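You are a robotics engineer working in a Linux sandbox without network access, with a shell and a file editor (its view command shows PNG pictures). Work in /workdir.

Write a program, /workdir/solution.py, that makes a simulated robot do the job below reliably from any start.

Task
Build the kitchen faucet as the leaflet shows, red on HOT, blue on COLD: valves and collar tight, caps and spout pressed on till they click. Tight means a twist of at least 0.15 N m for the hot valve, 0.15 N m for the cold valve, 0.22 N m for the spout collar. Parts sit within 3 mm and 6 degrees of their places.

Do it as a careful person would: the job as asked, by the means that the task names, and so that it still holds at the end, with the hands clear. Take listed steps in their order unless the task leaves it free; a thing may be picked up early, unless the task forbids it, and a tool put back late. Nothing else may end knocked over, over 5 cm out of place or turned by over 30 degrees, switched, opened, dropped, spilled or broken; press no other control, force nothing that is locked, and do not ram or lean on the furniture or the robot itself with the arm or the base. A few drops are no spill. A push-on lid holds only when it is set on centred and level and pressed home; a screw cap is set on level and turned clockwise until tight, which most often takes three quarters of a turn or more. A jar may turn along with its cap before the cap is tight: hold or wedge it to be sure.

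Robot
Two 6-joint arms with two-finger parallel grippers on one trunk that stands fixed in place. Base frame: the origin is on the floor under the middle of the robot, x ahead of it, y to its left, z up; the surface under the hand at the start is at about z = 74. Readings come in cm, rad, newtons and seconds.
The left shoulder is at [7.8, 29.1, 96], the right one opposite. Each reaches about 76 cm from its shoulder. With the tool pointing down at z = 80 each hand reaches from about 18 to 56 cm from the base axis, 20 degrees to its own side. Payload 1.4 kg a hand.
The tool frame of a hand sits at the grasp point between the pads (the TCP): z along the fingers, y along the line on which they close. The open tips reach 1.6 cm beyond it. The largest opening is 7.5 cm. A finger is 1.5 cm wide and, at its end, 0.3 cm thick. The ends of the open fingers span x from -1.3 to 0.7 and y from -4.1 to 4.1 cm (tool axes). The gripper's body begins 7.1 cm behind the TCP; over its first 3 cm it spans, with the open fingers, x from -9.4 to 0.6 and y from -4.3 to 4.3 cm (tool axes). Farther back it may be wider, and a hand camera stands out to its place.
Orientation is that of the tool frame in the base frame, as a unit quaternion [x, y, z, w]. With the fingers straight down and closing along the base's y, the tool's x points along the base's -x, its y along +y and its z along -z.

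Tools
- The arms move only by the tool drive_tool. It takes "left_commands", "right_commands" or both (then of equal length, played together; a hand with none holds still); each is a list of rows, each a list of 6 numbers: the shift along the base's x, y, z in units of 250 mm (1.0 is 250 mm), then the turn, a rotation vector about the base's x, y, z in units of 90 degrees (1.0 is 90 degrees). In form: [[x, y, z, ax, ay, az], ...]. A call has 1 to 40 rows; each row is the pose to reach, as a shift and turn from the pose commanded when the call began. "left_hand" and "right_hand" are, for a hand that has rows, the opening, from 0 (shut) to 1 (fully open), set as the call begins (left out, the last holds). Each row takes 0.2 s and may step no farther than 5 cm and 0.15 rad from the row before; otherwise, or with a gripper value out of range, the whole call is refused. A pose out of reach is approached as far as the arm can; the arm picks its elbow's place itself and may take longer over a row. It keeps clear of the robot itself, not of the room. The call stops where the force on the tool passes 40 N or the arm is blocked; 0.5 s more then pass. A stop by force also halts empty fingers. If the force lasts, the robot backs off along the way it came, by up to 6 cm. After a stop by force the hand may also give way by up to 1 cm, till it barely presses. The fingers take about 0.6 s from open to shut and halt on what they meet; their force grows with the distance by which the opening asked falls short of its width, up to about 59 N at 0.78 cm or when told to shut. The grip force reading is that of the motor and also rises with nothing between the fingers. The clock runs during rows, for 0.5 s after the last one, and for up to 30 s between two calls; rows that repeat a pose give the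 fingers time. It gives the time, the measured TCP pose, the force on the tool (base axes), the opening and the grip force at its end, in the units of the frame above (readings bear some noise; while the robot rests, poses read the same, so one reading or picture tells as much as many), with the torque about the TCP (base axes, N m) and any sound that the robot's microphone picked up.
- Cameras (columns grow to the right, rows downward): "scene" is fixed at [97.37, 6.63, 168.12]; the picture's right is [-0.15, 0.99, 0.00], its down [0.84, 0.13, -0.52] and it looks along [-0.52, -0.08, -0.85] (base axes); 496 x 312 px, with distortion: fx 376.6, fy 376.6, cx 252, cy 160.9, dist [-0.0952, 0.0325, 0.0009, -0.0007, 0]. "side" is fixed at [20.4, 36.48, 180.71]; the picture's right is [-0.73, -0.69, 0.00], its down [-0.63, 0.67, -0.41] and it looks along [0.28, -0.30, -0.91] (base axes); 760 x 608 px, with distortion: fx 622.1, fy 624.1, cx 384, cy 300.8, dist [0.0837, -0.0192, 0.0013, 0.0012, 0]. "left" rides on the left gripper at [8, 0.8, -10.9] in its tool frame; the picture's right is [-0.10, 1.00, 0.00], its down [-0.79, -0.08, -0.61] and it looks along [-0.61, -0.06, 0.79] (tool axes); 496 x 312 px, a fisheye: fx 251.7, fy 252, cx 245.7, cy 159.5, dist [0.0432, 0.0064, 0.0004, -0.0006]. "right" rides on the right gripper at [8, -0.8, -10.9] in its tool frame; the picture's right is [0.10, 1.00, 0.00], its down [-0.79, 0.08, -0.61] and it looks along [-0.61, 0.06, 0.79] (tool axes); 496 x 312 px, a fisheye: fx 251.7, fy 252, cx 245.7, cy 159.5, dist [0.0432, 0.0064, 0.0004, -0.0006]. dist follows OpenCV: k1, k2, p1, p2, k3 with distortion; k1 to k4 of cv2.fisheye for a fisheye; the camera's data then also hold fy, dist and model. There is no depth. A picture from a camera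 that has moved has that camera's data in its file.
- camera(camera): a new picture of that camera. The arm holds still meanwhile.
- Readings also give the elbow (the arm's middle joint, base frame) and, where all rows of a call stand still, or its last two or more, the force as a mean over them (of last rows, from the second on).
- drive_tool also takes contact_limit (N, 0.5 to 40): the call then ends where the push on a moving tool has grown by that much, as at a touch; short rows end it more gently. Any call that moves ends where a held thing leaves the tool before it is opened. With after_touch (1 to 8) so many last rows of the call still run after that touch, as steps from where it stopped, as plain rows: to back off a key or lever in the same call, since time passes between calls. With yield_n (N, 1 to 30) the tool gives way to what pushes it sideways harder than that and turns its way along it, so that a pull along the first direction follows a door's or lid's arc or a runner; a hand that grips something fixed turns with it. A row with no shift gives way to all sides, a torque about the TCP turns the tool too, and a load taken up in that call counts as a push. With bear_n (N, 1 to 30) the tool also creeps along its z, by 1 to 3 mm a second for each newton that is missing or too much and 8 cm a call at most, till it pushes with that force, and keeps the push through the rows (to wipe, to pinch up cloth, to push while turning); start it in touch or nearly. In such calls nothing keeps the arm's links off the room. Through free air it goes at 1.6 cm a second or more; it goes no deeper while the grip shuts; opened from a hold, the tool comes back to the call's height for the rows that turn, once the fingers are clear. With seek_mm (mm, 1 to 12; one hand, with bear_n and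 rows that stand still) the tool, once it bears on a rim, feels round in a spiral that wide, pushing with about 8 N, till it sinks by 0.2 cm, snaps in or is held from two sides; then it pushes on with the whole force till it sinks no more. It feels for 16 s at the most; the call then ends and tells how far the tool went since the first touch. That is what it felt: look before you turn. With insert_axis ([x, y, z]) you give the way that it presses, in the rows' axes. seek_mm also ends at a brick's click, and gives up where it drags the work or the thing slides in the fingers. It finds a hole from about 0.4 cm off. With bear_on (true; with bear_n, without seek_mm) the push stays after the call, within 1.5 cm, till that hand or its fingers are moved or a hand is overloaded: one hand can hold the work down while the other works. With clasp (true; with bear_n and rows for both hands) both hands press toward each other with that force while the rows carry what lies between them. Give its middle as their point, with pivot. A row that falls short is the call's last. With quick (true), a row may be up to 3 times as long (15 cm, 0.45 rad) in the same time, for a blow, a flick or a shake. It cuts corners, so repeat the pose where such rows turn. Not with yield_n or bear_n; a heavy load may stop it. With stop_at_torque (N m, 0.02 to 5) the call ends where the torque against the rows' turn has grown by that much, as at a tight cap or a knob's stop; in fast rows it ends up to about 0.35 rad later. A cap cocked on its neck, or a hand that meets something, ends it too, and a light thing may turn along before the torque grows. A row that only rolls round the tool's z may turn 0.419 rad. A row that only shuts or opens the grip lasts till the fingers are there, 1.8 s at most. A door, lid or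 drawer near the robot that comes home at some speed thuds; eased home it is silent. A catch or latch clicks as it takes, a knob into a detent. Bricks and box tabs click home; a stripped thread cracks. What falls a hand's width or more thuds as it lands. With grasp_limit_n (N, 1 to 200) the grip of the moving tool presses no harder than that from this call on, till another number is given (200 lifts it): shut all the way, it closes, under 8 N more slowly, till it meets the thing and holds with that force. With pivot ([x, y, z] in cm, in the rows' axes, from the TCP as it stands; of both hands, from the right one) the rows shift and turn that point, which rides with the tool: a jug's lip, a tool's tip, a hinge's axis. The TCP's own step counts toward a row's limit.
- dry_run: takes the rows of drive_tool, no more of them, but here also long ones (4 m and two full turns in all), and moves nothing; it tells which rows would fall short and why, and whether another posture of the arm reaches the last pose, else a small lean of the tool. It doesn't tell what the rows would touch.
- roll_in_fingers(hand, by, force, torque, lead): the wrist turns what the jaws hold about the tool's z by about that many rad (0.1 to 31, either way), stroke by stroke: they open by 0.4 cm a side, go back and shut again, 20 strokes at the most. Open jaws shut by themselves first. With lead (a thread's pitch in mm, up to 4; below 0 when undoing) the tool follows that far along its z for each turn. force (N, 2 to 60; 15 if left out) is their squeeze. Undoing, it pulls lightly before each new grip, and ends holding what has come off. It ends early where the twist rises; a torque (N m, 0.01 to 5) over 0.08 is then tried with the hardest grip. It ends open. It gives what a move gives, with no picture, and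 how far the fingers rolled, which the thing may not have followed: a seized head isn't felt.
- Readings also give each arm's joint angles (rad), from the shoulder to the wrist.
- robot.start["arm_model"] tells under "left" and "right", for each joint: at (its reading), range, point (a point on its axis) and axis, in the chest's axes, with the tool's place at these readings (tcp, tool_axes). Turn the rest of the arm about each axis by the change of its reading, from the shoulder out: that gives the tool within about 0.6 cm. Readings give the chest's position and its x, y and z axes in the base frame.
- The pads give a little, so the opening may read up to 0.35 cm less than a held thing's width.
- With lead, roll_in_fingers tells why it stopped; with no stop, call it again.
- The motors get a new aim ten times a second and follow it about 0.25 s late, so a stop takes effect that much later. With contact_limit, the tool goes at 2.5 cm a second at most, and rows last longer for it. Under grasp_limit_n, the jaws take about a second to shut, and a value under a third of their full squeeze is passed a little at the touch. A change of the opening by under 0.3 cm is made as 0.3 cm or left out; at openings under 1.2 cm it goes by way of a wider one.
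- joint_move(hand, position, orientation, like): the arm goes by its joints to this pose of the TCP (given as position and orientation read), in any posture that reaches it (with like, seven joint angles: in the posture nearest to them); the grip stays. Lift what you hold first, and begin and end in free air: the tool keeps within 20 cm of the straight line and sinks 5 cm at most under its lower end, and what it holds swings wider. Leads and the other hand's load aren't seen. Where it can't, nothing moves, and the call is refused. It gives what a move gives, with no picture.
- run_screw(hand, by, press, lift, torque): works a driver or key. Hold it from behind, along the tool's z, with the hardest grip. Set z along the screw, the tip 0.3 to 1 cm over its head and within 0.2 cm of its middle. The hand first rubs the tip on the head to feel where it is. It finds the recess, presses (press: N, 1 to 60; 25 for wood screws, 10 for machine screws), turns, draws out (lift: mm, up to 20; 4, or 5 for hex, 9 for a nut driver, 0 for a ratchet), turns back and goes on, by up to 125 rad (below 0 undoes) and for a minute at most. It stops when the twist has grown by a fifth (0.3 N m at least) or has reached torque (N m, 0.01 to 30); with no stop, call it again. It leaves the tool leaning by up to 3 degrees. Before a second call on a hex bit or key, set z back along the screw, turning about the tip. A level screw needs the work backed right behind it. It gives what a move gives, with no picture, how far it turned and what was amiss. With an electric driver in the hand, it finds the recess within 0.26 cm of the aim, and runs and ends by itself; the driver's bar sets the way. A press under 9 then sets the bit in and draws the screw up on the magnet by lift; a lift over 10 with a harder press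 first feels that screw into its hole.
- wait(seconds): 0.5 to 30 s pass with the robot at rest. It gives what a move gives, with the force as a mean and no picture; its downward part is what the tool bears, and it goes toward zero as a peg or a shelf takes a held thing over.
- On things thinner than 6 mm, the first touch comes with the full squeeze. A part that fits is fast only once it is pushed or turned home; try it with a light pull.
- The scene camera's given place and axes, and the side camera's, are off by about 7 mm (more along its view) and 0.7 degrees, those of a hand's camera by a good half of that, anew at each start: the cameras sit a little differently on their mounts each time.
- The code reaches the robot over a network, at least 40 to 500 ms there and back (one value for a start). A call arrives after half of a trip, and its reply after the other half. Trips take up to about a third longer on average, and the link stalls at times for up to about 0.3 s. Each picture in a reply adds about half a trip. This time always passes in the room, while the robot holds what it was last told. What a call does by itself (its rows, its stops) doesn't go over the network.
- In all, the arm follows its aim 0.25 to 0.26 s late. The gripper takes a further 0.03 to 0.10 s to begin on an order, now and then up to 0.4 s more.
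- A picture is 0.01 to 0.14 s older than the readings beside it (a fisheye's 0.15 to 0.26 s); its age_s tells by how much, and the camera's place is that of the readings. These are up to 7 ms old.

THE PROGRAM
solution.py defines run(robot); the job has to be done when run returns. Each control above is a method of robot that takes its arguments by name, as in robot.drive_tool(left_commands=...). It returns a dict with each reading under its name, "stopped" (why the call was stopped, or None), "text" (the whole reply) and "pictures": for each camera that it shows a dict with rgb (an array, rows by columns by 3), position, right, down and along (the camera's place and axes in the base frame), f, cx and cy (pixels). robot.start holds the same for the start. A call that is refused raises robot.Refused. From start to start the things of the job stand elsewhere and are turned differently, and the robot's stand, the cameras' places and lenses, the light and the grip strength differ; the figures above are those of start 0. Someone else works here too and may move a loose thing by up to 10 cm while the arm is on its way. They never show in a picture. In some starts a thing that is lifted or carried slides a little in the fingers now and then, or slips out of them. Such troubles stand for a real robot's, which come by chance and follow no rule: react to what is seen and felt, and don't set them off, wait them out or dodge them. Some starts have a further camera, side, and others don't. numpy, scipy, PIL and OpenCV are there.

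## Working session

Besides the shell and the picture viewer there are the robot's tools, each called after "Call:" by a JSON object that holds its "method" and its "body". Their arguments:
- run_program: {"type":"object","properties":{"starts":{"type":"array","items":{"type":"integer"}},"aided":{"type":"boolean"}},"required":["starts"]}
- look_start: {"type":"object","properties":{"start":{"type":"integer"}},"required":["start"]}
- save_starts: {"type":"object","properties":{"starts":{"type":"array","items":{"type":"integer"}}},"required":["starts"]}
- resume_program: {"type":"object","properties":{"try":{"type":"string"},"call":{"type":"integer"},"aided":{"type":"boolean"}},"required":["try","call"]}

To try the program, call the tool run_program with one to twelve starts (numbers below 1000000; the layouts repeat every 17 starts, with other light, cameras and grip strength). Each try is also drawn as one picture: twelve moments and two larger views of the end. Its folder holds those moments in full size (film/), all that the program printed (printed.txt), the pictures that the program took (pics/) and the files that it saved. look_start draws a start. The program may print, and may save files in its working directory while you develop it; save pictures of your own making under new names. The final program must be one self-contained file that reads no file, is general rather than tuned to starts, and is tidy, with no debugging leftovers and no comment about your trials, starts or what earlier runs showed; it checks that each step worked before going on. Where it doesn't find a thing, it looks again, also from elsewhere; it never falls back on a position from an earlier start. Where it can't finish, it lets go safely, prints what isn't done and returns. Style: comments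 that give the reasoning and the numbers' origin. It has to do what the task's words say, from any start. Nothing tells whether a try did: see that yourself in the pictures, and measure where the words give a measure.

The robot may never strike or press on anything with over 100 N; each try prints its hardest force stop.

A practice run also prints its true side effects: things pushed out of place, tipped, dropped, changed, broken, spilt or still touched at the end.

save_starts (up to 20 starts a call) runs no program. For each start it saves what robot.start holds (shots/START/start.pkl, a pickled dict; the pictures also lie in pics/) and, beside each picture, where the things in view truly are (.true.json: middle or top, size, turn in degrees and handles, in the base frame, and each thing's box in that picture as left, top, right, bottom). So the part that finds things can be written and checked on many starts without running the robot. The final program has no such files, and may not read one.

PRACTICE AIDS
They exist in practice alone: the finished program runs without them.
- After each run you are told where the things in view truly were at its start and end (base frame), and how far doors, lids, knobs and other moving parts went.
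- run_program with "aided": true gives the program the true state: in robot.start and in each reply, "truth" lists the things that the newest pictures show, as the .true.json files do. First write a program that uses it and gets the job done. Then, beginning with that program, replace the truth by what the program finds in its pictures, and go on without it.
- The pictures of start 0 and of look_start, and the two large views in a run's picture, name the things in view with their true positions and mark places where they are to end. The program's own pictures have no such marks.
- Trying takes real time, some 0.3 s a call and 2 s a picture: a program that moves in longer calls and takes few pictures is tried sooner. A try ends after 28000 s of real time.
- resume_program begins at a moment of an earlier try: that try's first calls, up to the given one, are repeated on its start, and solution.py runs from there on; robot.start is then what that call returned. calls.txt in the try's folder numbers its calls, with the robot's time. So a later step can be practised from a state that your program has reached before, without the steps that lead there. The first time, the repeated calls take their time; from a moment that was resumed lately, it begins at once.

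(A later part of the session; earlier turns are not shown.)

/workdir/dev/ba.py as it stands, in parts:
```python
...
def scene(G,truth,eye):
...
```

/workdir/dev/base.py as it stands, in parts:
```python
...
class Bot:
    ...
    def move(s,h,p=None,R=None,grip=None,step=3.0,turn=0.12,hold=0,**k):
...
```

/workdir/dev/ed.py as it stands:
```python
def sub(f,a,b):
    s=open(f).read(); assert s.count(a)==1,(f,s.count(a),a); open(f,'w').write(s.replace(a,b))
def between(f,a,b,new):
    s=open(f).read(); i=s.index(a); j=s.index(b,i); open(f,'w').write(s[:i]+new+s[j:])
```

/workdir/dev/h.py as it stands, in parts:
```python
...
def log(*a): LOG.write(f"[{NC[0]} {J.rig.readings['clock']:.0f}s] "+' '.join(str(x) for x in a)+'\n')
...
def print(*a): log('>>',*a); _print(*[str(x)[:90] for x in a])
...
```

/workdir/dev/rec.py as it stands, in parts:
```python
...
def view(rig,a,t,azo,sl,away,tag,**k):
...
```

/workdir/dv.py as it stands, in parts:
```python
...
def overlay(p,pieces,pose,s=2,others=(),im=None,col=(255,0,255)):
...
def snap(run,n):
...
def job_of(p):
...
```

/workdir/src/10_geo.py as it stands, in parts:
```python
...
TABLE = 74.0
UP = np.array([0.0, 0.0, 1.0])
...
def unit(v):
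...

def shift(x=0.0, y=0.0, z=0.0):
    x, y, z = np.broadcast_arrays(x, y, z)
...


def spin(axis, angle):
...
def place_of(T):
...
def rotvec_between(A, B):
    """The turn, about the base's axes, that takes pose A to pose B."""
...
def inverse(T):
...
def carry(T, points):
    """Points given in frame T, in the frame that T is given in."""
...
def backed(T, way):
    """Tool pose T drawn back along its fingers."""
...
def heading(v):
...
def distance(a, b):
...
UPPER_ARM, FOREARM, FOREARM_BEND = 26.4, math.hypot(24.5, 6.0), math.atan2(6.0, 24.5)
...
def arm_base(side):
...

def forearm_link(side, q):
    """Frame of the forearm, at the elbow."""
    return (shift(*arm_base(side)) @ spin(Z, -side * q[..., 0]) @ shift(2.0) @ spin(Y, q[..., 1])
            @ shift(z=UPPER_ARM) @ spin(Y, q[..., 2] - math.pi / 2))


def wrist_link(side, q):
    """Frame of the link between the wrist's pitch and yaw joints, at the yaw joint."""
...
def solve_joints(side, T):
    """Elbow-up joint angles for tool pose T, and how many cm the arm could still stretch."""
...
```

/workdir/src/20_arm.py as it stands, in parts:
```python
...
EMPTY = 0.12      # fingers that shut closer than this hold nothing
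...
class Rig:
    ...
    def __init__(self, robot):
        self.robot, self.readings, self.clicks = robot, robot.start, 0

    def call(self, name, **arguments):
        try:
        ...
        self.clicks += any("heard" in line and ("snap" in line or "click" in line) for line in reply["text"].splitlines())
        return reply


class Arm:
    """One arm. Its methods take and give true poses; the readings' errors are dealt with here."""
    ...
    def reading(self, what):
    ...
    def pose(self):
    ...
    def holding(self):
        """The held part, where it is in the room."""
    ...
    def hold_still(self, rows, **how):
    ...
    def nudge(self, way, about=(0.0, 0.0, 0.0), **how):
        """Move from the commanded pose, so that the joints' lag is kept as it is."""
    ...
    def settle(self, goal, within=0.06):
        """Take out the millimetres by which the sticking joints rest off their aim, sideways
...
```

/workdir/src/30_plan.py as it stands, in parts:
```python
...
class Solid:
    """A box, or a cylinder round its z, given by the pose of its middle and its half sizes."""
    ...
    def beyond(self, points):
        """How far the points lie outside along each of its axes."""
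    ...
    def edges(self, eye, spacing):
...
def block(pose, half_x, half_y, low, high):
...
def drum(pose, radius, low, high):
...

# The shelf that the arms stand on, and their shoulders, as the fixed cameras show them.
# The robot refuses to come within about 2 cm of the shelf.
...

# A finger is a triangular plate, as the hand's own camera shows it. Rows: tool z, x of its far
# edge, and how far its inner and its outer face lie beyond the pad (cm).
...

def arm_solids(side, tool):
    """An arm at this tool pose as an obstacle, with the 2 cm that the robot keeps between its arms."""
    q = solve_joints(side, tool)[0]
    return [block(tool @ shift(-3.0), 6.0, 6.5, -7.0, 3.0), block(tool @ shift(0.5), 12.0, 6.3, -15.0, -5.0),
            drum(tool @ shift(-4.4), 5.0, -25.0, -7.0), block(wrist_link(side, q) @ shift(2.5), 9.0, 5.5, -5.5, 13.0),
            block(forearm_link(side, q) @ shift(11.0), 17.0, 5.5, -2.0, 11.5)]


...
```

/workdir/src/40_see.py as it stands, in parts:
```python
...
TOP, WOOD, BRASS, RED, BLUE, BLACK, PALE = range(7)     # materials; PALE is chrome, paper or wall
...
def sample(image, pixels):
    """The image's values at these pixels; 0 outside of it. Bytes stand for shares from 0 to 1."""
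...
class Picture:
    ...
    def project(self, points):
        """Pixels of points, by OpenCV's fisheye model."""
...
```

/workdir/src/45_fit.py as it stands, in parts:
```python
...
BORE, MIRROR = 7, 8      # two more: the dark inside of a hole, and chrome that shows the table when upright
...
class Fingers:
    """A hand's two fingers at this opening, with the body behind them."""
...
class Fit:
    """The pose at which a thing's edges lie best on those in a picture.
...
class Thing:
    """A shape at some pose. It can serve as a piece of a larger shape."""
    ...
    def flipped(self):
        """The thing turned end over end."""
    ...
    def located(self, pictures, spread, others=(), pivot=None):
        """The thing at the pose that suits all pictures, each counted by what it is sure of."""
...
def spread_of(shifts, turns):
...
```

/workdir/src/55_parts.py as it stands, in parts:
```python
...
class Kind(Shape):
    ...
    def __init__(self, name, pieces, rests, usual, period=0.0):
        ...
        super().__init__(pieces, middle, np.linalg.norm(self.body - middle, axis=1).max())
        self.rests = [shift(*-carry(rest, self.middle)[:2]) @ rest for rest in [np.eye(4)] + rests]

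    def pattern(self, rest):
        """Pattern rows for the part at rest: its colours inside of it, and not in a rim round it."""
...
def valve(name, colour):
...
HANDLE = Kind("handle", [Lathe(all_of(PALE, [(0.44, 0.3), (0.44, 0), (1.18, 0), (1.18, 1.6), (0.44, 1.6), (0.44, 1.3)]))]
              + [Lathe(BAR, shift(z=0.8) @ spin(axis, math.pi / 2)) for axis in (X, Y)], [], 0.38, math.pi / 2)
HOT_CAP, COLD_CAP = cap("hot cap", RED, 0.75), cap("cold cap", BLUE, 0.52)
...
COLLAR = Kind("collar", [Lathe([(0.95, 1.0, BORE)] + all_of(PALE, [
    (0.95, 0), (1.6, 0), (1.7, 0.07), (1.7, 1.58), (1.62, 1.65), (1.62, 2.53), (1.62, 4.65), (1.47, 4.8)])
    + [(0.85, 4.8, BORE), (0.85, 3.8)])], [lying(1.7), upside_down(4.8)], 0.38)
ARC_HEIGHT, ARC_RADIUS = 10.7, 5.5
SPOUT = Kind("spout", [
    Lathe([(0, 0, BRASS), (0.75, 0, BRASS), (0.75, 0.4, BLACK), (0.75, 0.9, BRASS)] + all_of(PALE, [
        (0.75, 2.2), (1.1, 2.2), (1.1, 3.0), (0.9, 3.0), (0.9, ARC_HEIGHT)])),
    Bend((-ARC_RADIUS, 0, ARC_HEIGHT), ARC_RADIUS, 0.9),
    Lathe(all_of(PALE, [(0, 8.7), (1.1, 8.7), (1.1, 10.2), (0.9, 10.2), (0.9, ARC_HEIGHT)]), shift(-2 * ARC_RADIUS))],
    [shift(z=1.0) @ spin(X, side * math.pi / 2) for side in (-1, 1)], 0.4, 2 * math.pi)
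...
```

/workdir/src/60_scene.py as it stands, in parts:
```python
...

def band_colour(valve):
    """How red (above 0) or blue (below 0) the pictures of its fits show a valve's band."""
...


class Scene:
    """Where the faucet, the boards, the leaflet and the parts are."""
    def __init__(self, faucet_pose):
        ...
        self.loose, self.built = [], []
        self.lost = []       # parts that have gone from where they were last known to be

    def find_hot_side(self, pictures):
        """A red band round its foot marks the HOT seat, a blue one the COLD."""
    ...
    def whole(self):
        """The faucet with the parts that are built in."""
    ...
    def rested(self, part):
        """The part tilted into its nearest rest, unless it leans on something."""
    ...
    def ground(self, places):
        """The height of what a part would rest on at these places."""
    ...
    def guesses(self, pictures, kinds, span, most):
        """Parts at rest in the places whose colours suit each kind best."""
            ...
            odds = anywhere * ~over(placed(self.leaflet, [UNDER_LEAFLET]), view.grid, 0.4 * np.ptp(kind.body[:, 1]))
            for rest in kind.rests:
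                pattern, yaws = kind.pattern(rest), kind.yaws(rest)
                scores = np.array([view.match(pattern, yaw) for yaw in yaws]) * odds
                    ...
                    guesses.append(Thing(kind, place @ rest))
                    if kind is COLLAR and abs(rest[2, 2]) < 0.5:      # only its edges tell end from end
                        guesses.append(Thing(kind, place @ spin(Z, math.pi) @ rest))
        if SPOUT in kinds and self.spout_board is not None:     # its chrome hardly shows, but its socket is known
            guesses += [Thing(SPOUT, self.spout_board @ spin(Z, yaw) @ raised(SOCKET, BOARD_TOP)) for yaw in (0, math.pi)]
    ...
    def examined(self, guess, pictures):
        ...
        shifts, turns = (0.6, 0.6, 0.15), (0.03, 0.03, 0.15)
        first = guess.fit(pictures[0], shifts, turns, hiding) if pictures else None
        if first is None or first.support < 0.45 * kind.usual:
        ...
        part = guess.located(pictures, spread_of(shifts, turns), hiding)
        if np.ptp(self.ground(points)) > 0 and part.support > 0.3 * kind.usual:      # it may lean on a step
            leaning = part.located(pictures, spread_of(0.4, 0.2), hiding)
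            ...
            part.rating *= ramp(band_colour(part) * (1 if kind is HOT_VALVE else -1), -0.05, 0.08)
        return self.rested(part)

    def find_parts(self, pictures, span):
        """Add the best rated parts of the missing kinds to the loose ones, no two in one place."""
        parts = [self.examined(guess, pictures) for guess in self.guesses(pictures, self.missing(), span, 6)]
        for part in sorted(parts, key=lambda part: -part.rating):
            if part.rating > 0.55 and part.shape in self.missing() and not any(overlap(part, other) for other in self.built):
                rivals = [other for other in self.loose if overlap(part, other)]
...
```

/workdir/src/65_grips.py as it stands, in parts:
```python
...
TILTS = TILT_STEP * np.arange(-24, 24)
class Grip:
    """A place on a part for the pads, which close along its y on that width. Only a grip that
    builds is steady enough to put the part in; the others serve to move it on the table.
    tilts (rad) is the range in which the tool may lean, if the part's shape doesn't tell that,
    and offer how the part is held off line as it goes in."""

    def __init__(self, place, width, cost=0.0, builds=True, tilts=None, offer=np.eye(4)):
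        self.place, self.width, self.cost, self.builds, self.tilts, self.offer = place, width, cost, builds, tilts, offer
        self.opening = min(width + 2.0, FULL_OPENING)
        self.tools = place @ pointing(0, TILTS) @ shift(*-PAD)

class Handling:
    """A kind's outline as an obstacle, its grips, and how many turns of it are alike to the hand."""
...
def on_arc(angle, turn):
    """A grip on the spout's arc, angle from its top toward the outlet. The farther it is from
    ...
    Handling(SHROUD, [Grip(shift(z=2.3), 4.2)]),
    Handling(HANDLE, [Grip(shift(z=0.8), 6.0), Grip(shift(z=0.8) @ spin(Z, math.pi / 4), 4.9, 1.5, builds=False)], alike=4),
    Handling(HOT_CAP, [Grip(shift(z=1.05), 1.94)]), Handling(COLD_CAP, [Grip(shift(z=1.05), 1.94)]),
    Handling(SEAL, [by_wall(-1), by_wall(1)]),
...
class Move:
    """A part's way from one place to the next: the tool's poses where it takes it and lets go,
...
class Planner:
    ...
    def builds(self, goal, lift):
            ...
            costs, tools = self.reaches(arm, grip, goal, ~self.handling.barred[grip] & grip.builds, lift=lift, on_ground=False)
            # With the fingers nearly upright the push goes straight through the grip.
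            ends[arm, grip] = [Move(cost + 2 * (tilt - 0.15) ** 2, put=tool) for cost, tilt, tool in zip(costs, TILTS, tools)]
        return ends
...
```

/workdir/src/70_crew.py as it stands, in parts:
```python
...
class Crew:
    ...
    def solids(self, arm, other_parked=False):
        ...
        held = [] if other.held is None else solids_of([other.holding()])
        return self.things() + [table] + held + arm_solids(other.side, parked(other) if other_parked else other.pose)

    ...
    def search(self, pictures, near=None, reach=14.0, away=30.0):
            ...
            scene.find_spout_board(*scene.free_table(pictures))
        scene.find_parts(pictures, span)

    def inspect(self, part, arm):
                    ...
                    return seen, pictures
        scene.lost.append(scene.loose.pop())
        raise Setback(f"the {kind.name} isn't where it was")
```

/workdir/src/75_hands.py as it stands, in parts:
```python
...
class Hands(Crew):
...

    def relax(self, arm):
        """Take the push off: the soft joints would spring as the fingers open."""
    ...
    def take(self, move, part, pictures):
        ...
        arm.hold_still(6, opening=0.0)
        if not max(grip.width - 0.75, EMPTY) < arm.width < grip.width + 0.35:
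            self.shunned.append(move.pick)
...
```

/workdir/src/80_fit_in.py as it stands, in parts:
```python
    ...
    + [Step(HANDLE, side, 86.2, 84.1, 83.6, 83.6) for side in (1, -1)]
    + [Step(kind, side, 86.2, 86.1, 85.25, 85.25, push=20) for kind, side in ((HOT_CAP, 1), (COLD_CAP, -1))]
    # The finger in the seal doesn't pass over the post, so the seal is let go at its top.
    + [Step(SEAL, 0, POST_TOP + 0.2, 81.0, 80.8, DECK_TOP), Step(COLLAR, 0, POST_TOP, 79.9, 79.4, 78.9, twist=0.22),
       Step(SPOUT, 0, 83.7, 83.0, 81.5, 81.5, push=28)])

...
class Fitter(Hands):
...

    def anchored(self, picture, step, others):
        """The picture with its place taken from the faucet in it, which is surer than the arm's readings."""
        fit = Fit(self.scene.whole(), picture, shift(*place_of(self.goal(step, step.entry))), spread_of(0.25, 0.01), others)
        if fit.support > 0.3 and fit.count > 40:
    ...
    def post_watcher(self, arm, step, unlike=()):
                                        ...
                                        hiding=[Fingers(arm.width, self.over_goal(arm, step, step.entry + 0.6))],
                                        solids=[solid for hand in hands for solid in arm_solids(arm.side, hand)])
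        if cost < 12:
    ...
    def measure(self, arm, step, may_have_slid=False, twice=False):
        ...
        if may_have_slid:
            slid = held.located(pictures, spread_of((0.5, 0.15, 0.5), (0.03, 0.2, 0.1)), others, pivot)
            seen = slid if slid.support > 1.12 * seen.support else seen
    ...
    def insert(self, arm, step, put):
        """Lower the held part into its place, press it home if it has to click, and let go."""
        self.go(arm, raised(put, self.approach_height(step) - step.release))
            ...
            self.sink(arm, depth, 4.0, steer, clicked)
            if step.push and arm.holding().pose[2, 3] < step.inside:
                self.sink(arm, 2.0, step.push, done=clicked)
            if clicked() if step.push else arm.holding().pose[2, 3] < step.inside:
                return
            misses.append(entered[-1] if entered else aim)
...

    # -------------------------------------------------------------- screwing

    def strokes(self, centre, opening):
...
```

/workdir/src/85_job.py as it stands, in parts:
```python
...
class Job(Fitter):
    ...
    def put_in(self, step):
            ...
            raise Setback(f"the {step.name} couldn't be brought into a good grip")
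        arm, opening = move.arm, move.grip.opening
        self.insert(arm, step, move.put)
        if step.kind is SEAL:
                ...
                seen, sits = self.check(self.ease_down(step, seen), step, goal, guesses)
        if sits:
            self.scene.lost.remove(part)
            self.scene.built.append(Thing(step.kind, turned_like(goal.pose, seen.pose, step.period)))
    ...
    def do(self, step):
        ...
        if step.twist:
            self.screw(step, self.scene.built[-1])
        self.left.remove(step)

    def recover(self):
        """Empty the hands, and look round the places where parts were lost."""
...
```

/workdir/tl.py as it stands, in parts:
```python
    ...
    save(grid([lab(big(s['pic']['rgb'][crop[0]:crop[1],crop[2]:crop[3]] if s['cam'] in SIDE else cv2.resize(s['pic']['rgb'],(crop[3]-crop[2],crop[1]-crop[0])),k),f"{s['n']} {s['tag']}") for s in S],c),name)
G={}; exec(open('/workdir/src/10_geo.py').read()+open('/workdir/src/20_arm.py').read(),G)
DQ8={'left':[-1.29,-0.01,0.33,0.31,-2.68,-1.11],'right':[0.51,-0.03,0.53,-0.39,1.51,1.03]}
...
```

```bash
cd /workdir; grep -h "check pic" runs/027_start*/log.txt | grep -E "84\.[345]\]|90\.1\]" | sed -E -e 's/ +/ /g' -e "s/\['.*'\]//" | cut -c1-150; python3 - <<E
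from dv import *
for i in (2,3,4,5,7):
    n=len(glob.glob(f'runs/027_start{i}/snap*')); p=snap(f'027_start{i}',n); print(i,[(t['name'][:6],t['yaw'],t['tilt']) for t in p.truth if 'handle' in t['name'] or 'neck' in t['name']], [round(math.degrees(heading(q.pose[:,0])),1) for q in p.S.built if q.shape is HANDLE], round(math.degrees(heading(p.S.faucet.pose[:,0])),1))
E
./lg 027 6 640 775 210 | grep -E "search|inspect" 
```

```text
[944 1651s] check pic 183 True rating 0.92  off [ 0.06 -0.03 -0.08] err [ 0.04 -0.06 -0.08] tilt 2/0 true [38.5, 5.2, 84.4] yaw -1.0
[1004 1728s] check pic 192 True rating 0.82  off [ 0.03 0.02 -0.03] err [ 0.03 0.08 -0.03] tilt 1/0 true [38.5, -15.2, 84.4] yaw 90.0
[1754 2784s] check pic 285 True rating 0.76  off [0.17 0.08 0.08] err [-0.03 0.32 -0.15] tilt 2/0 true [33.0, -5.3, 90.1] yaw -87.0
[733 1165s] check pic 124 True rating 0.90  off [ 0.1 -0.05 -0.17] err [ 0.08 0.01 -0.17] tilt 1/0 true [43.5, 5.1, 84.4] yaw 178.0
[867 1368s] check pic 158 True rating 0.84  off [ 0.08 0.03 -0.07] err [ 0.08 0.07 -0.07] tilt 1/0 true [43.5, -15.2, 84.4] yaw -180.0
[1295 2008s] check pic 229 True rating 0.83  off [0.12 0.28 0.04] err [ 0.07 0.16 -0.1 ] tilt 1/0 true [38.0, -5.1, 90.1] yaw -89.0
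[699 1208s] check pic 121 True rating 0.89  off [ 0.04 -0.02 0.04] err [ 0.04 -0.07 0.04] tilt 1/0 true [43.5, 15.2, 84.4] yaw 88.0
[794 1351s] check pic 141 True rating 0.85  off [ 0.02 -0.03 -0.03] err [ 0.01 0. -0.03] tilt 2/0 true [43.5, -5.2, 84.4] yaw 91.0
[670 1154s] check pic 116 True rating 0.88  off [ 0.01 -0.02 -0.03] err [-0.03 -0.06 -0.03] tilt 3/0 true [53.5, 5.2, 84.4] yaw -87.0
[729 1236s] check pic 125 True rating 0.98  off [ 0.05 0.01 -0.07] err [ 0.03 0.05 -0.07] tilt 1/0 true [53.5, -15.2, 84.4] yaw 92.0
[1844 2939s] check pic 276 True rating 1.17  off [ 0.08 -0.13 0.01] err [-0.05 -0.12 -0.18] tilt 2/0 true [48.0, -4.7, 90.1] yaw -93.0
[610 1015s] check pic 104 True rating 0.98  off [ 0.02 -0.01 -0.02] err [-0.01 0.03 -0.02] tilt 3/0 true [43.5, 5.1, 84.4] yaw 179.0
[665 1090s] check pic 113 True rating 0.98  off [ 0.06 -0.04 -0.04] err [ 0.06 0.02 -0.04] tilt 1/0 true [43.5, -15.2, 84.4] yaw 179.0
[1248 2015s] check pic 197 True rating 0.99  off [0.12 0.12 0.14] err [-0.09 0.34 -0.1 ] tilt 1/0 true [38.0, -5.3, 90.1] yaw -87.0
2 [('cross ', -1.0, 0), ('cross ', 91.0, 0), ('swan n', -87.0, 0)] [90.5, 90.5] 0.5
3 [('cross ', -180.0, 0), ('cross ', 178.0, 0), ('swan n', -89.0, 0)] [-179.8, -89.8] 0.2
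4 [('cross ', 91.0, 0), ('cross ', 85.0, 0), ('swan n', -75.0, 1)] [-88.4, 1.6] 1.6
5 [('cross ', -87.0, 0), ('cross ', 92.0, 0), ('swan n', -93.0, 0)] [89.9, 89.9] -0.1
7 [('cross ', 179.0, 0), ('cross ', -178.0, 0), ('swan n', -87.0, 0)] [-1.1, 88.9] -1.1
[669 1139s] search pic 118 for ['shroud'] near [42.42 -1.16 76.03] {'reach': (13.238826948140325)} found [('shroud', 0.76, [52.3, 8.3, 80.5])] truth [('valve shroud', [53.5, 15.2, 81.0], 0), ('valve shroud', [4
[678 1155s] inspect pic 121 0.66 0.23/120 0.30/133 0.33/128 moved [ 0.11 2.88 -0.2 ] err [-1.55 -3.74 -0.69] tilt 91/0 true [53.5, 15.2, 81.0] yaw -28.0
[690 1185s] inspect pic 125 0.70 0.35/119 0.28/123 0.29/108 moved [0.05 0.23 0.09] err [-1.5 -3.51 -0.6 ] tilt 89/0 true [53.5, 15.2, 81.0] yaw -28.0
[708 1227s] inspect SETBACK the shroud isn't where it was
[732 1258s] search pic 137 for ['shroud'] near [52.5 11.42 80.4 ] {'reach': (13.238826948140325)} found [('shroud', 0.81, [42.4, -2.3, 76.7])] truth [('valve shroud', [53.5, 15.2, 81.0], 0), ('valve shroud', [4
[742 1280s] inspect SETBACK the shroud isn't where it was
[764 1310s] search pic 147 for ['shroud'] near [42.37 -2.25 76.66] {'reach': (13.238826948140325)} found [('shroud', 0.65, [52.1, -1.9, 80.9])] truth [('valve shroud', [53.5, 15.2, 81.0], 0), ('valve shroud', [
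[773 1326s] inspect SETBACK the shroud isn't where it was
```

```bash
cd /workdir; cat > dev/t14.py <<'E'
from dv import *
ims=[]
for run,n in (('027_start2',285),('027_start3',229),('027_start5',276),('027_start7',197)):
    P=[snap(run,n-1),snap(run,n)]; p=P[-1]; j=job_of(p); step=STEPS[-1]; goal=Thing(SPOUT,j.goal(step,step.seated))
    t=[t for q in P for t in q.truth if 'neck' in t['name']][0]; arm=P[0].arm; others=[Fingers(arm.width,arm.pose)]
    r=[]
    for q in P:
        a0=q.pose; j.anchored(q,step,others+[goal]); 
        s=goal.located([q],spread_of(.05,(.004,.004,.06)),others+[j.scene.whole()],goal.pose)
        r.append(f'{math.degrees(heading((inverse(goal.pose)@s.pose)[:,0])):.1f} ({s.support:.2f}) anch {np.degrees(rotvec_between(a0,q.pose)).round(1)}')
        ims.append(overlay(q,SPOUT.pieces,s.pose,1,others=q.own_hand))
    s=goal.located(P,spread_of(.05,(.004,.004,.06)),others+[j.scene.whole()],goal.pose)
    print(run,'true',t['yaw']+90,t['centre'],r,f'both {math.degrees(heading((inverse(goal.pose)@s.pose)[:,0])):.1f}')
save(grid(ims,4),'s')
E
python3 - < dev/t14.py
```

```text
027_start2 true 3.0 [33.0, -5.3, 90.1] ['0.8 (0.23) anch [-0.4 -0.6 -0.1]', '-1.6 (0.34) anch [ 0.7 -0.6  0.2]'] both -0.6
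027_start3 true 1.0 [38.0, -5.1, 90.1] ['0.6 (0.24) anch [-0.1 -0.7  0. ]', '2.2 (0.35) anch [0. 0. 0.]'] both 1.6
027_start5 true -3.0 [48.0, -4.7, 90.1] ['-2.0 (0.49) anch [ 0.1 -0.1 -0.4]', '-3.9 (0.39) anch [ 0.3 -0.6  0.3]'] both -2.1
027_start7 true 3.0 [38.0, -5.3, 90.1] ['1.2 (0.39) anch [-0.2 -0.6  0.1]', '-1.1 (0.34) anch [-0.3 -1.1  0.2]'] both 1.6
```

View /workdir/v/s.png

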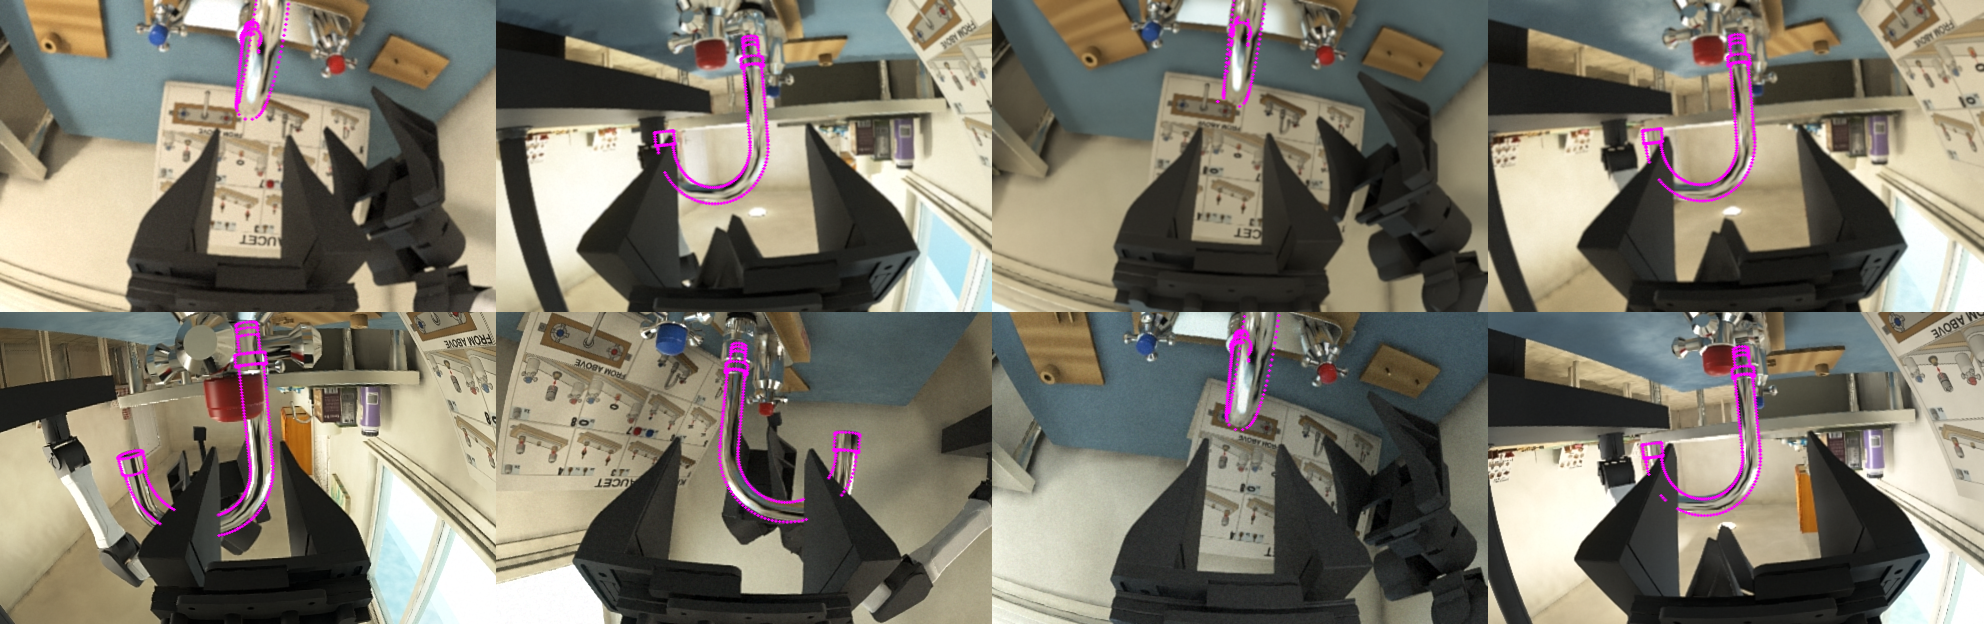

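```bash
cd /workdir; python3 - <<'E'
exec(open('dev/ed.py').read())
# models
sub('src/55_parts.py','''(1.62, 2.53), (1.62, 4.65), (1.47, 4.8)])
    + [(0.85, 4.8, BORE), (0.85, 3.8)])]''','''(1.62, 2.53), (1.62, 4.73), (1.55, 4.8)])
    + [(0.96, 4.8, BORE), (0.96, 3.8)])]''')
sub('src/55_parts.py','''        self.rests = [shift(*-carry(rest, self.middle)[:2]) @ rest for rest in [np.eye(4)] + rests]
''','''        self.rests = [shift(*-carry(rest, self.middle)[:2]) @ rest for rest in [np.eye(4)] + rests]
        self.reversible = any(rest[2, 2] < -0.99 for rest in rests)      # its ends are easily mistaken
''')
# scene
between('src/60_scene.py','def band_colour','class Scene','''def facing_side(fit, radius, heights):
    """Pixels of the side that a round part turns to the fit's camera, a row for each height."""
    facing = heading(carry(inverse(fit.pose), place_of(fit.picture.pose))) + np.linspace(-0.9, 0.9, 21)
    side = np.stack(np.broadcast_arrays(radius * np.cos(facing), radius * np.sin(facing), np.c_[heights]), -1)
    return fit.picture.project(carry(fit.pose, side))


def band_colour(valve):
    """How red (above 0) or blue (below 0) the pictures of its fits show a valve's band."""
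    shares = [sample(fit.picture.materials, facing_side(fit, 0.97, [2.85, 3.05, 3.25])).reshape(-1, PALE + 1) for fit in valve.fits]
    better_half = np.sort(shares, 1)[:, 32:].mean((0, 1))
    return better_half[RED] - better_half[BLUE]


def evidence(part):
    """What speaks for a fitted part against the same part end over end: the edges that were
    found, less half of those that are usual. A collar also has to be rough at its knurled foot,
    and is less likely to have landed on its head."""
    total = sum(fit.count * (fit.support - part.shape.usual / 2) for fit in part.fits)
    for fit in part.fits if part.shape is COLLAR else []:
        light = np.log(sample(fit.picture.smooth, facing_side(fit, 1.65, np.arange(0.3, 4.55, 0.1))).mean(-1) + 20)
        rough = np.abs(light[2:] - light[:-2]) + 0.005
        total += 12 * (math.log(rough[:16].mean() / rough[-16:].mean()) - (part.pose[2, 2] < -0.8))
    return total


''')
sub('src/60_scene.py','''        self.lost = []       # parts that have gone from where they were last known to be
''','''        self.lost = []       # parts that have gone from where they were last known to be
        self.phantoms = []   # parts that a closer look didn't bear out
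''')
sub('src/60_scene.py','''            for rest in kind.rests:
                pattern''','''            for rest in kind.rests[:len(kind.rests) - kind.reversible]:
                pattern''')
sub('src/60_scene.py','''                    if kind is COLLAR and abs(rest[2, 2]) < 0.5:      # only its edges tell end from end
                        guesses.append(Thing(kind, place @ spin(Z, math.pi) @ rest))
''','')
between('src/60_scene.py','''        first = guess.fit(''','''        if np.ptp(self.ground(points))''','''        ends = [end.located(pictures, spread_of(shifts, turns), hiding) for end in [guess, guess.flipped()][:1 + kind.reversible]
                if pictures and end.fit(pictures[0], shifts, turns, hiding).support > 0.45 * kind.usual]
        if not ends:
            return guess
        part = max(ends, key=evidence)
''')
sub('src/60_scene.py','''        return self.rested(part)

    def find_parts(self, pictures, span):
        """Add the best rated parts of the missing kinds to the loose ones, no two in one place."""''','''        part.rating *= 0.8 ** sum(other.shape is kind and distance(other.middle, part.middle) < 2.5 for other in self.phantoms)
        return self.rested(part)

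    def find_parts(self, pictures, span, least=0.55):
        """Add the best rated parts of the missing kinds to the loose ones, no two in one place."""''')
sub('src/60_scene.py','part.rating > 0.55 and part.shape','part.rating > least and part.shape')
sub('src/70_crew.py','''        scene.find_parts(pictures, span)
''','''        scene.find_parts(pictures, span, 0.55 if near is None else 0.72)      # a poor find nearby mustn't end the search
''')
sub('src/70_crew.py','''        scene.lost.append(scene.loose.pop())
''','''        scene.lost.append(scene.loose.pop())
        if not np.all(scene.ground(points) == TABLE):      # the faucet's chrome can feign a part
            scene.phantoms.append(part)
''')
# obstacles
between('src/30_plan.py','# The shelf that the arms stand on','# A finger is','''# The shelf that the arms stand on, their shoulders and the mast between them, as the cameras
# show them, with the centimetre or two that the robot keeps away from them.
PLATFORM = block(shift(3.5), 13.6, 45.5, 78.7, 87.6)
TRUNK = [PLATFORM, drum(shift(-5.5), 6.0, 86.0, 200.0)] + [drum(shift(6.0, 30.0 * side), 6.0, 86.0, 104.0) for side in (-1, 1)]

''')
sub('src/30_plan.py','''            block(forearm_link(side, q) @ shift(11.0), 17.0, 5.5, -2.0, 11.5)]''','''            block(forearm_link(side, q) @ shift(11.0), 17.0, 5.5, -2.0, 11.5), block(upper_link(side, q), 6.5, 6.5, 0.0, UPPER_ARM)]''')
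sub('src/10_geo.py','''def forearm_link(side, q):
    """Frame of the forearm, at the elbow."""
    return (shift(*arm_base(side)) @ spin(Z, -side * q[..., 0]) @ shift(2.0) @ spin(Y, q[..., 1])
            @ shift(z=UPPER_ARM) @ spin(Y, q[..., 2] - math.pi / 2))''','''def upper_link(side, q):
    """Frame of the upper arm, at the shoulder."""
    return shift(*arm_base(side)) @ spin(Z, -side * q[..., 0]) @ shift(2.0) @ spin(Y, q[..., 1])


def forearm_link(side, q):
    """Frame of the forearm, at the elbow."""
    return upper_link(side, q) @ shift(z=UPPER_ARM) @ spin(Y, q[..., 2] - math.pi / 2)''')
# grips
sub('src/65_grips.py','''    tilts (rad) is the range in which the tool may lean, if the part's shape doesn't tell that,
    and offer how the part is held off line as it goes in."""

    def __init__(self, place, width, cost=0.0, builds=True, tilts=None, offer=np.eye(4)):
        self.place, self.width, self.cost, self.builds, self.tilts, self.offer = place, width, cost, builds, tilts, offer
''','''    tilts (rad) is the range in which the tool may lean, if the part's shape doesn't tell that,
    offer how the part is held off line as it goes in, and give how far the fingers may sink in."""

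    def __init__(self, place, width, cost=0.0, builds=True, tilts=None, offer=np.eye(4), give=0.75):
        self.place, self.width, self.cost, self.builds, self.tilts, self.offer = place, width, cost, builds, tilts, offer
        self.holds = lambda opening: max(width - give, EMPTY) < opening < width + 0.5
''')
sub('src/65_grips.py','''    Handling(HANDLE, [Grip(shift(z=0.8), 6.0), Grip(shift(z=0.8) @ spin(Z, math.pi / 4), 4.9, 1.5, builds=False)], alike=4),
    Handling(HOT_CAP, [Grip(shift(z=1.05), 1.94)]), Handling(COLD_CAP, [Grip(shift(z=1.05), 1.94)]),''','''    # A handle is held by two opposite balls, or between its arms, where the fingers may reach the hub.
    Handling(HANDLE, [Grip(shift(z=0.8), 6.0), Grip(shift(z=0.8) @ spin(Z, math.pi / 4), 4.9, 1.5, builds=False, give=3.0)], alike=4),
    # A cap is held high, or the fingertips would land on the handle before it clicks.
    Handling(HOT_CAP, [Grip(shift(z=1.35), 1.94)]), Handling(COLD_CAP, [Grip(shift(z=1.35), 1.94)]),''')
sub('src/75_hands.py','if not max(grip.width - 0.75, EMPTY) < arm.width < grip.width + 0.35:','if not grip.holds(arm.width):')
sub('src/65_grips.py','''            # With the fingers nearly upright the push goes straight through the grip.
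            ends[arm, grip] = [Move(cost + 2 * (tilt - 0.15) ** 2, put=tool) for cost, tilt, tool in zip(costs, TILTS, tools)]''','''            # With the fingers nearly upright the push goes straight through the grip. Leaning
            # backward, the hand sees the part end-on and stands in the other one's view.
            costs = costs + 2 * (TILTS - 0.15) ** 2 + 8 * np.minimum(TILTS, 0) ** 2
            ends[arm, grip] = [Move(cost, put=tool) for cost, tool in zip(costs, tools)]''')
# pressing
sub('src/75_hands.py','''    def relax(self, arm):''','''    def press(self, arm, push):
        """Push down till something clicks, with about that force at most. The soft arm would
        swerve and tilt under the load and jam the part, so that is taken out at each step."""
        start, clicks = arm.pose, self.rig.clicks
        for _ in range(45):
            way, about = place_of(start) - place_of(arm.pose), rotvec_between(arm.pose, start)
            if self.rig.clicks > clicks or arm.reading("force")[2] > push or way[2] > 1.2:
                break
            self.insist(arm.nudge(0.7 * beyond(way * [1, 1, 0], 0.08) - 0.15 * UP, 0.7 * beyond(about, 0.007), rest=1))

    def relax(self, arm):''')
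sub('src/10_geo.py','''def shift(x=0.0''','''def beyond(v, slack):
    """The vector, shortened by slack."""
    return unit(v) * max(np.linalg.norm(v) - slack, 0.0)


def shift(x=0.0''')
sub('src/80_fit_in.py','''            if step.push and arm.holding().pose[2, 3] < step.inside:
                self.sink(arm, 2.0, step.push, done=clicked)
            if clicked() if step.push else arm.holding().pose[2, 3] < step.inside:
                return''','''            if step.push and not clicked() and arm.holding().pose[2, 3] < step.inside + 0.35:
                self.press(arm, step.push)
            if clicked() or arm.holding().pose[2, 3] < step.inside:
                return''')
sub('src/80_fit_in.py','86.2, 86.1, 85.25, 85.25, push=20)','86.2, 85.75, 85.25, 85.25, push=16)')
sub('src/80_fit_in.py','Step(SPOUT, 0, 83.7, 83.0, 81.5, 81.5, push=28)','Step(SPOUT, 0, 83.7, 82.4, 81.5, 81.5, push=27)')
sub('src/80_fit_in.py','''            slid = held.located(pictures, spread_of((0.5, 0.15, 0.5), (0.03, 0.2, 0.1)), others, pivot)''','''            swing = 0.2 if step.kind.size > 1.4 else 0.04      # a cap is too small to show its lean
            slid = held.located(pictures, spread_of((0.5, 0.15, 0.5), (0.03, swing, 0.1)), others, pivot)''')
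sub('src/80_fit_in.py','''"""Lower the held part into its place, press it home if it has to click, and let go."""''','''"""Lower the held part into its place, and press it home if it has to click."""''')
sub('src/85_job.py','''        arm, opening = move.arm, move.grip.opening
''','''        arm, opening, clicks = move.arm, move.grip.opening, self.rig.clicks
''')
sub('src/85_job.py','''        if sits:
            self.scene.lost''','''        if sits and (self.rig.clicks > clicks or not step.push):
            self.scene.lost''')
# squaring the spout
sub('src/80_fit_in.py','''    # -------------------------------------------------------------- screwing
''','''    def square_up(self, step, spout):
        """Swivel the spout till its outlet faces the front within 1.3 degrees, which is 2.5 mm there."""
        goal, grip = self.goal(step, step.seated), on_arc(0.8, 0)
        planner = Planner(SPOUT, self.scene, {}, [])
        self.scene.built.remove(spout)
        planner.solids = {arm: self.solids(arm, other_parked=True) for arm in self.arms}
        whole = self.scene.whole()
        self.scene.built.append(spout)
        ways = [(cost + 2 * (tilt - 0.15) ** 2, arm, tool) for arm in self.arms
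                for tilt, cost, tool in zip(TILTS, *planner.reaches(arm, grip, goal, np.abs(TILTS - 0.4) < 0.5))]
        cost, arm, tool = min(ways, key=lambda way: way[0])
        held, aim = inverse(goal) @ tool, 0.0
        for tried in range(5):
            # From above, the line of its arc shows against the faucet's edges.
            pictures = self.try_looks(arm, [(carry(goal, (-4, 0, 6)), slant, 27.0, {}) for slant in (0.0, 0.35)])
            seen = Thing(SPOUT, spout.pose).located([self.anchored(picture, step, [], whole) for picture in pictures],
                                                    spread_of(0.15, (0.01, 0.01, 0.05)), [whole], goal @ shift(z=15))
            askew = heading((inverse(goal) @ seen.pose)[:, 0])
            spout.pose = goal @ spin(Z, askew)
            if abs(askew) < 0.022 or tried == 4 or cost > 10 or seen.support < 0.5 * SPOUT.usual:
                return
            aim -= 0.7 * askew * (tried > 0)      # what is left after a turn is the arm's own error
            self.go(arm, backed(spout.pose @ held, 5.0), opening=grip.opening)
            if self.approach(arm, spout.pose @ held):
                arm.hold_still(1, opening=0.0)
                arm.settle(goal @ spin(Z, aim) @ held)
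            self.let_go(arm, grip.opening, 5.0)

    # -------------------------------------------------------------- screwing
''')
sub('src/80_fit_in.py','''    def anchored(self, picture, step, others):
        """The picture with its place taken from the faucet in it, which is surer than the arm's readings."""
        fit = Fit(self.scene.whole(), picture,''','''    def anchored(self, picture, step, others, whole=None):
        """The picture with its place taken from the faucet in it, which is surer than the arm's readings."""
        fit = Fit(whole or self.scene.whole(), picture,''')
sub('src/85_job.py','''            self.screw(step, self.scene.built[-1])
''','''            self.screw(step, self.scene.built[-1])
        if step.kind is SPOUT:
            self.square_up(step, self.scene.built[-1])
''')
# keeping the arms apart
sub('src/20_arm.py','''        self.robot, self.readings, self.clicks = robot, robot.start, 0
''','''        self.robot, self.readings, self.clicks = robot, robot.start, 0
        self.berth = 0.0         # extra room (cm) between the arms, once the robot has found them too close
''')
sub('src/20_arm.py','''        return reply


class Arm''','''        self.berth = min(self.berth + 1.0 * ("meet the other arm" in reply["text"]), 3.0)
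        return reply


class Arm''')
sub('src/30_plan.py','''def arm_solids(side, tool):
    """An arm at this tool pose as an obstacle, with the 2 cm that the robot keeps between its arms."""
    q = solve_joints(side, tool)[0]
    return [block(tool @ shift(-3.0), 6.0, 6.5, -7.0, 3.0), block(tool @ shift(0.5), 12.0, 6.3, -15.0, -5.0),
            drum(tool @ shift(-4.4), 5.0, -25.0, -7.0), block(wrist_link(side, q) @ shift(2.5), 9.0, 5.5, -5.5, 13.0),
            block(forearm_link(side, q) @ shift(11.0), 17.0, 5.5, -2.0, 11.5), block(upper_link(side, q), 6.5, 6.5, 0.0, UPPER_ARM)]
''','''def arm_solids(arm, tool):
    """An arm at this tool pose as an obstacle, with the 2 cm that the robot keeps between its arms."""
    side, q = arm.side, solve_joints(arm.side, tool)[0]
    links = [block(tool @ shift(-3.0), 6.0, 6.5, -7.0, 3.0), block(tool @ shift(0.5), 12.0, 6.3, -15.0, -5.0),
             drum(tool @ shift(-4.4), 5.0, -25.0, -7.0), block(wrist_link(side, q) @ shift(2.5), 9.0, 5.5, -5.5, 13.0),
             block(forearm_link(side, q) @ shift(11.0), 17.0, 5.5, -2.0, 11.5), block(upper_link(side, q), 6.5, 6.5, 0.0, UPPER_ARM)]
    return [Solid(link.pose, link.half + arm.rig.berth, link.is_round) for link in links]
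''')
sub('src/70_crew.py','arm_solids(other.side,','arm_solids(other,')
sub('src/80_fit_in.py','arm_solids(arm.side, hand)','arm_solids(arm, hand)')
E
grep -n "PLATFORM" src/*.py; cat dev/t6.py dev/par.sh
```

```text
src/30_plan.py:44:PLATFORM = block(shift(3.5), 13.6, 45.5, 78.7, 87.6)
src/30_plan.py:45:TRUNK = [PLATFORM, drum(shift(-5.5), 6.0, 86.0, 200.0)] + [drum(shift(6.0, 30.0 * side), 6.0, 86.0, 104.0) for side in (-1, 1)]
src/60_scene.py:121:                + placed(self.spout_board, SPOUT_BOARD[1:2]) + [PLATFORM] + self.built)
from dv import *
FXY=pickle.load(open('v/ref.pkl','rb'))[0]
for i in eval(sys.argv[1]):
    A,P=load(f'018_start{i}'); P=[p for p in P if p.tag!='narrow']; TT=truths(P); t0=time.time(); S,mis=calib(A,P); t1=time.time()
    S.find_fixtures(P); L=S.find_parts(P,PARTS,S.table_span()); t2=time.time()
    def report():
        G=shift(*FXY[i])@inverse(S.faucet.pose); line=''
        for t in TT:
            if t['name'] not in KN: continue
            c=[q for q in L if q.shape is KN[t['name']]]; q=min(c,key=lambda q:distance(carry(G,q.middle),t['centre'])) if c else None
            d=distance(carry(G,q.middle),t['centre']) if q else 99; dt=np.degrees(math.acos(q.pose[2,2]))-t['tilt'] if q else 0
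            line+=f"{KN[t['name']].name[:6]} "+(f"{q.rating:.2f}/{d:.1f}"+(f'/T{dt:.0f}' if abs(dt)>6 else '') if d<2 else 'MISSING')+' '
        print('  ',np.round(S.faucet.pose[:2,3]-FXY[i],2),round(np.degrees(heading(S.faucet.pose[:,0])),1),line,len(L))
    print(i,len(mis),np.median(mis).round(1),'t',round(t1-t0),round(t2-t1)); report()
    pickle.dump(({h:(A[h].errors,A[h].fingertips) for h in A},S.faucet.pose,S.spout_board,S.valve_board,S.leaflet,[(q.shape.name,q.pose,q.rating) for q in L]),open(f'v/det{i}.pkl','wb'))
(OMP_NUM_THREADS=1 python3 - "range(0,${2:-12},2)" < dev/$1.py > /tmp/a.txt 2>&1 &  OMP_NUM_THREADS=1 python3 - "range(1,${2:-12},2)" < dev/$1.py > /tmp/b.txt 2>&1; wait); cat /tmp/a.txt /tmp/b.txt
```

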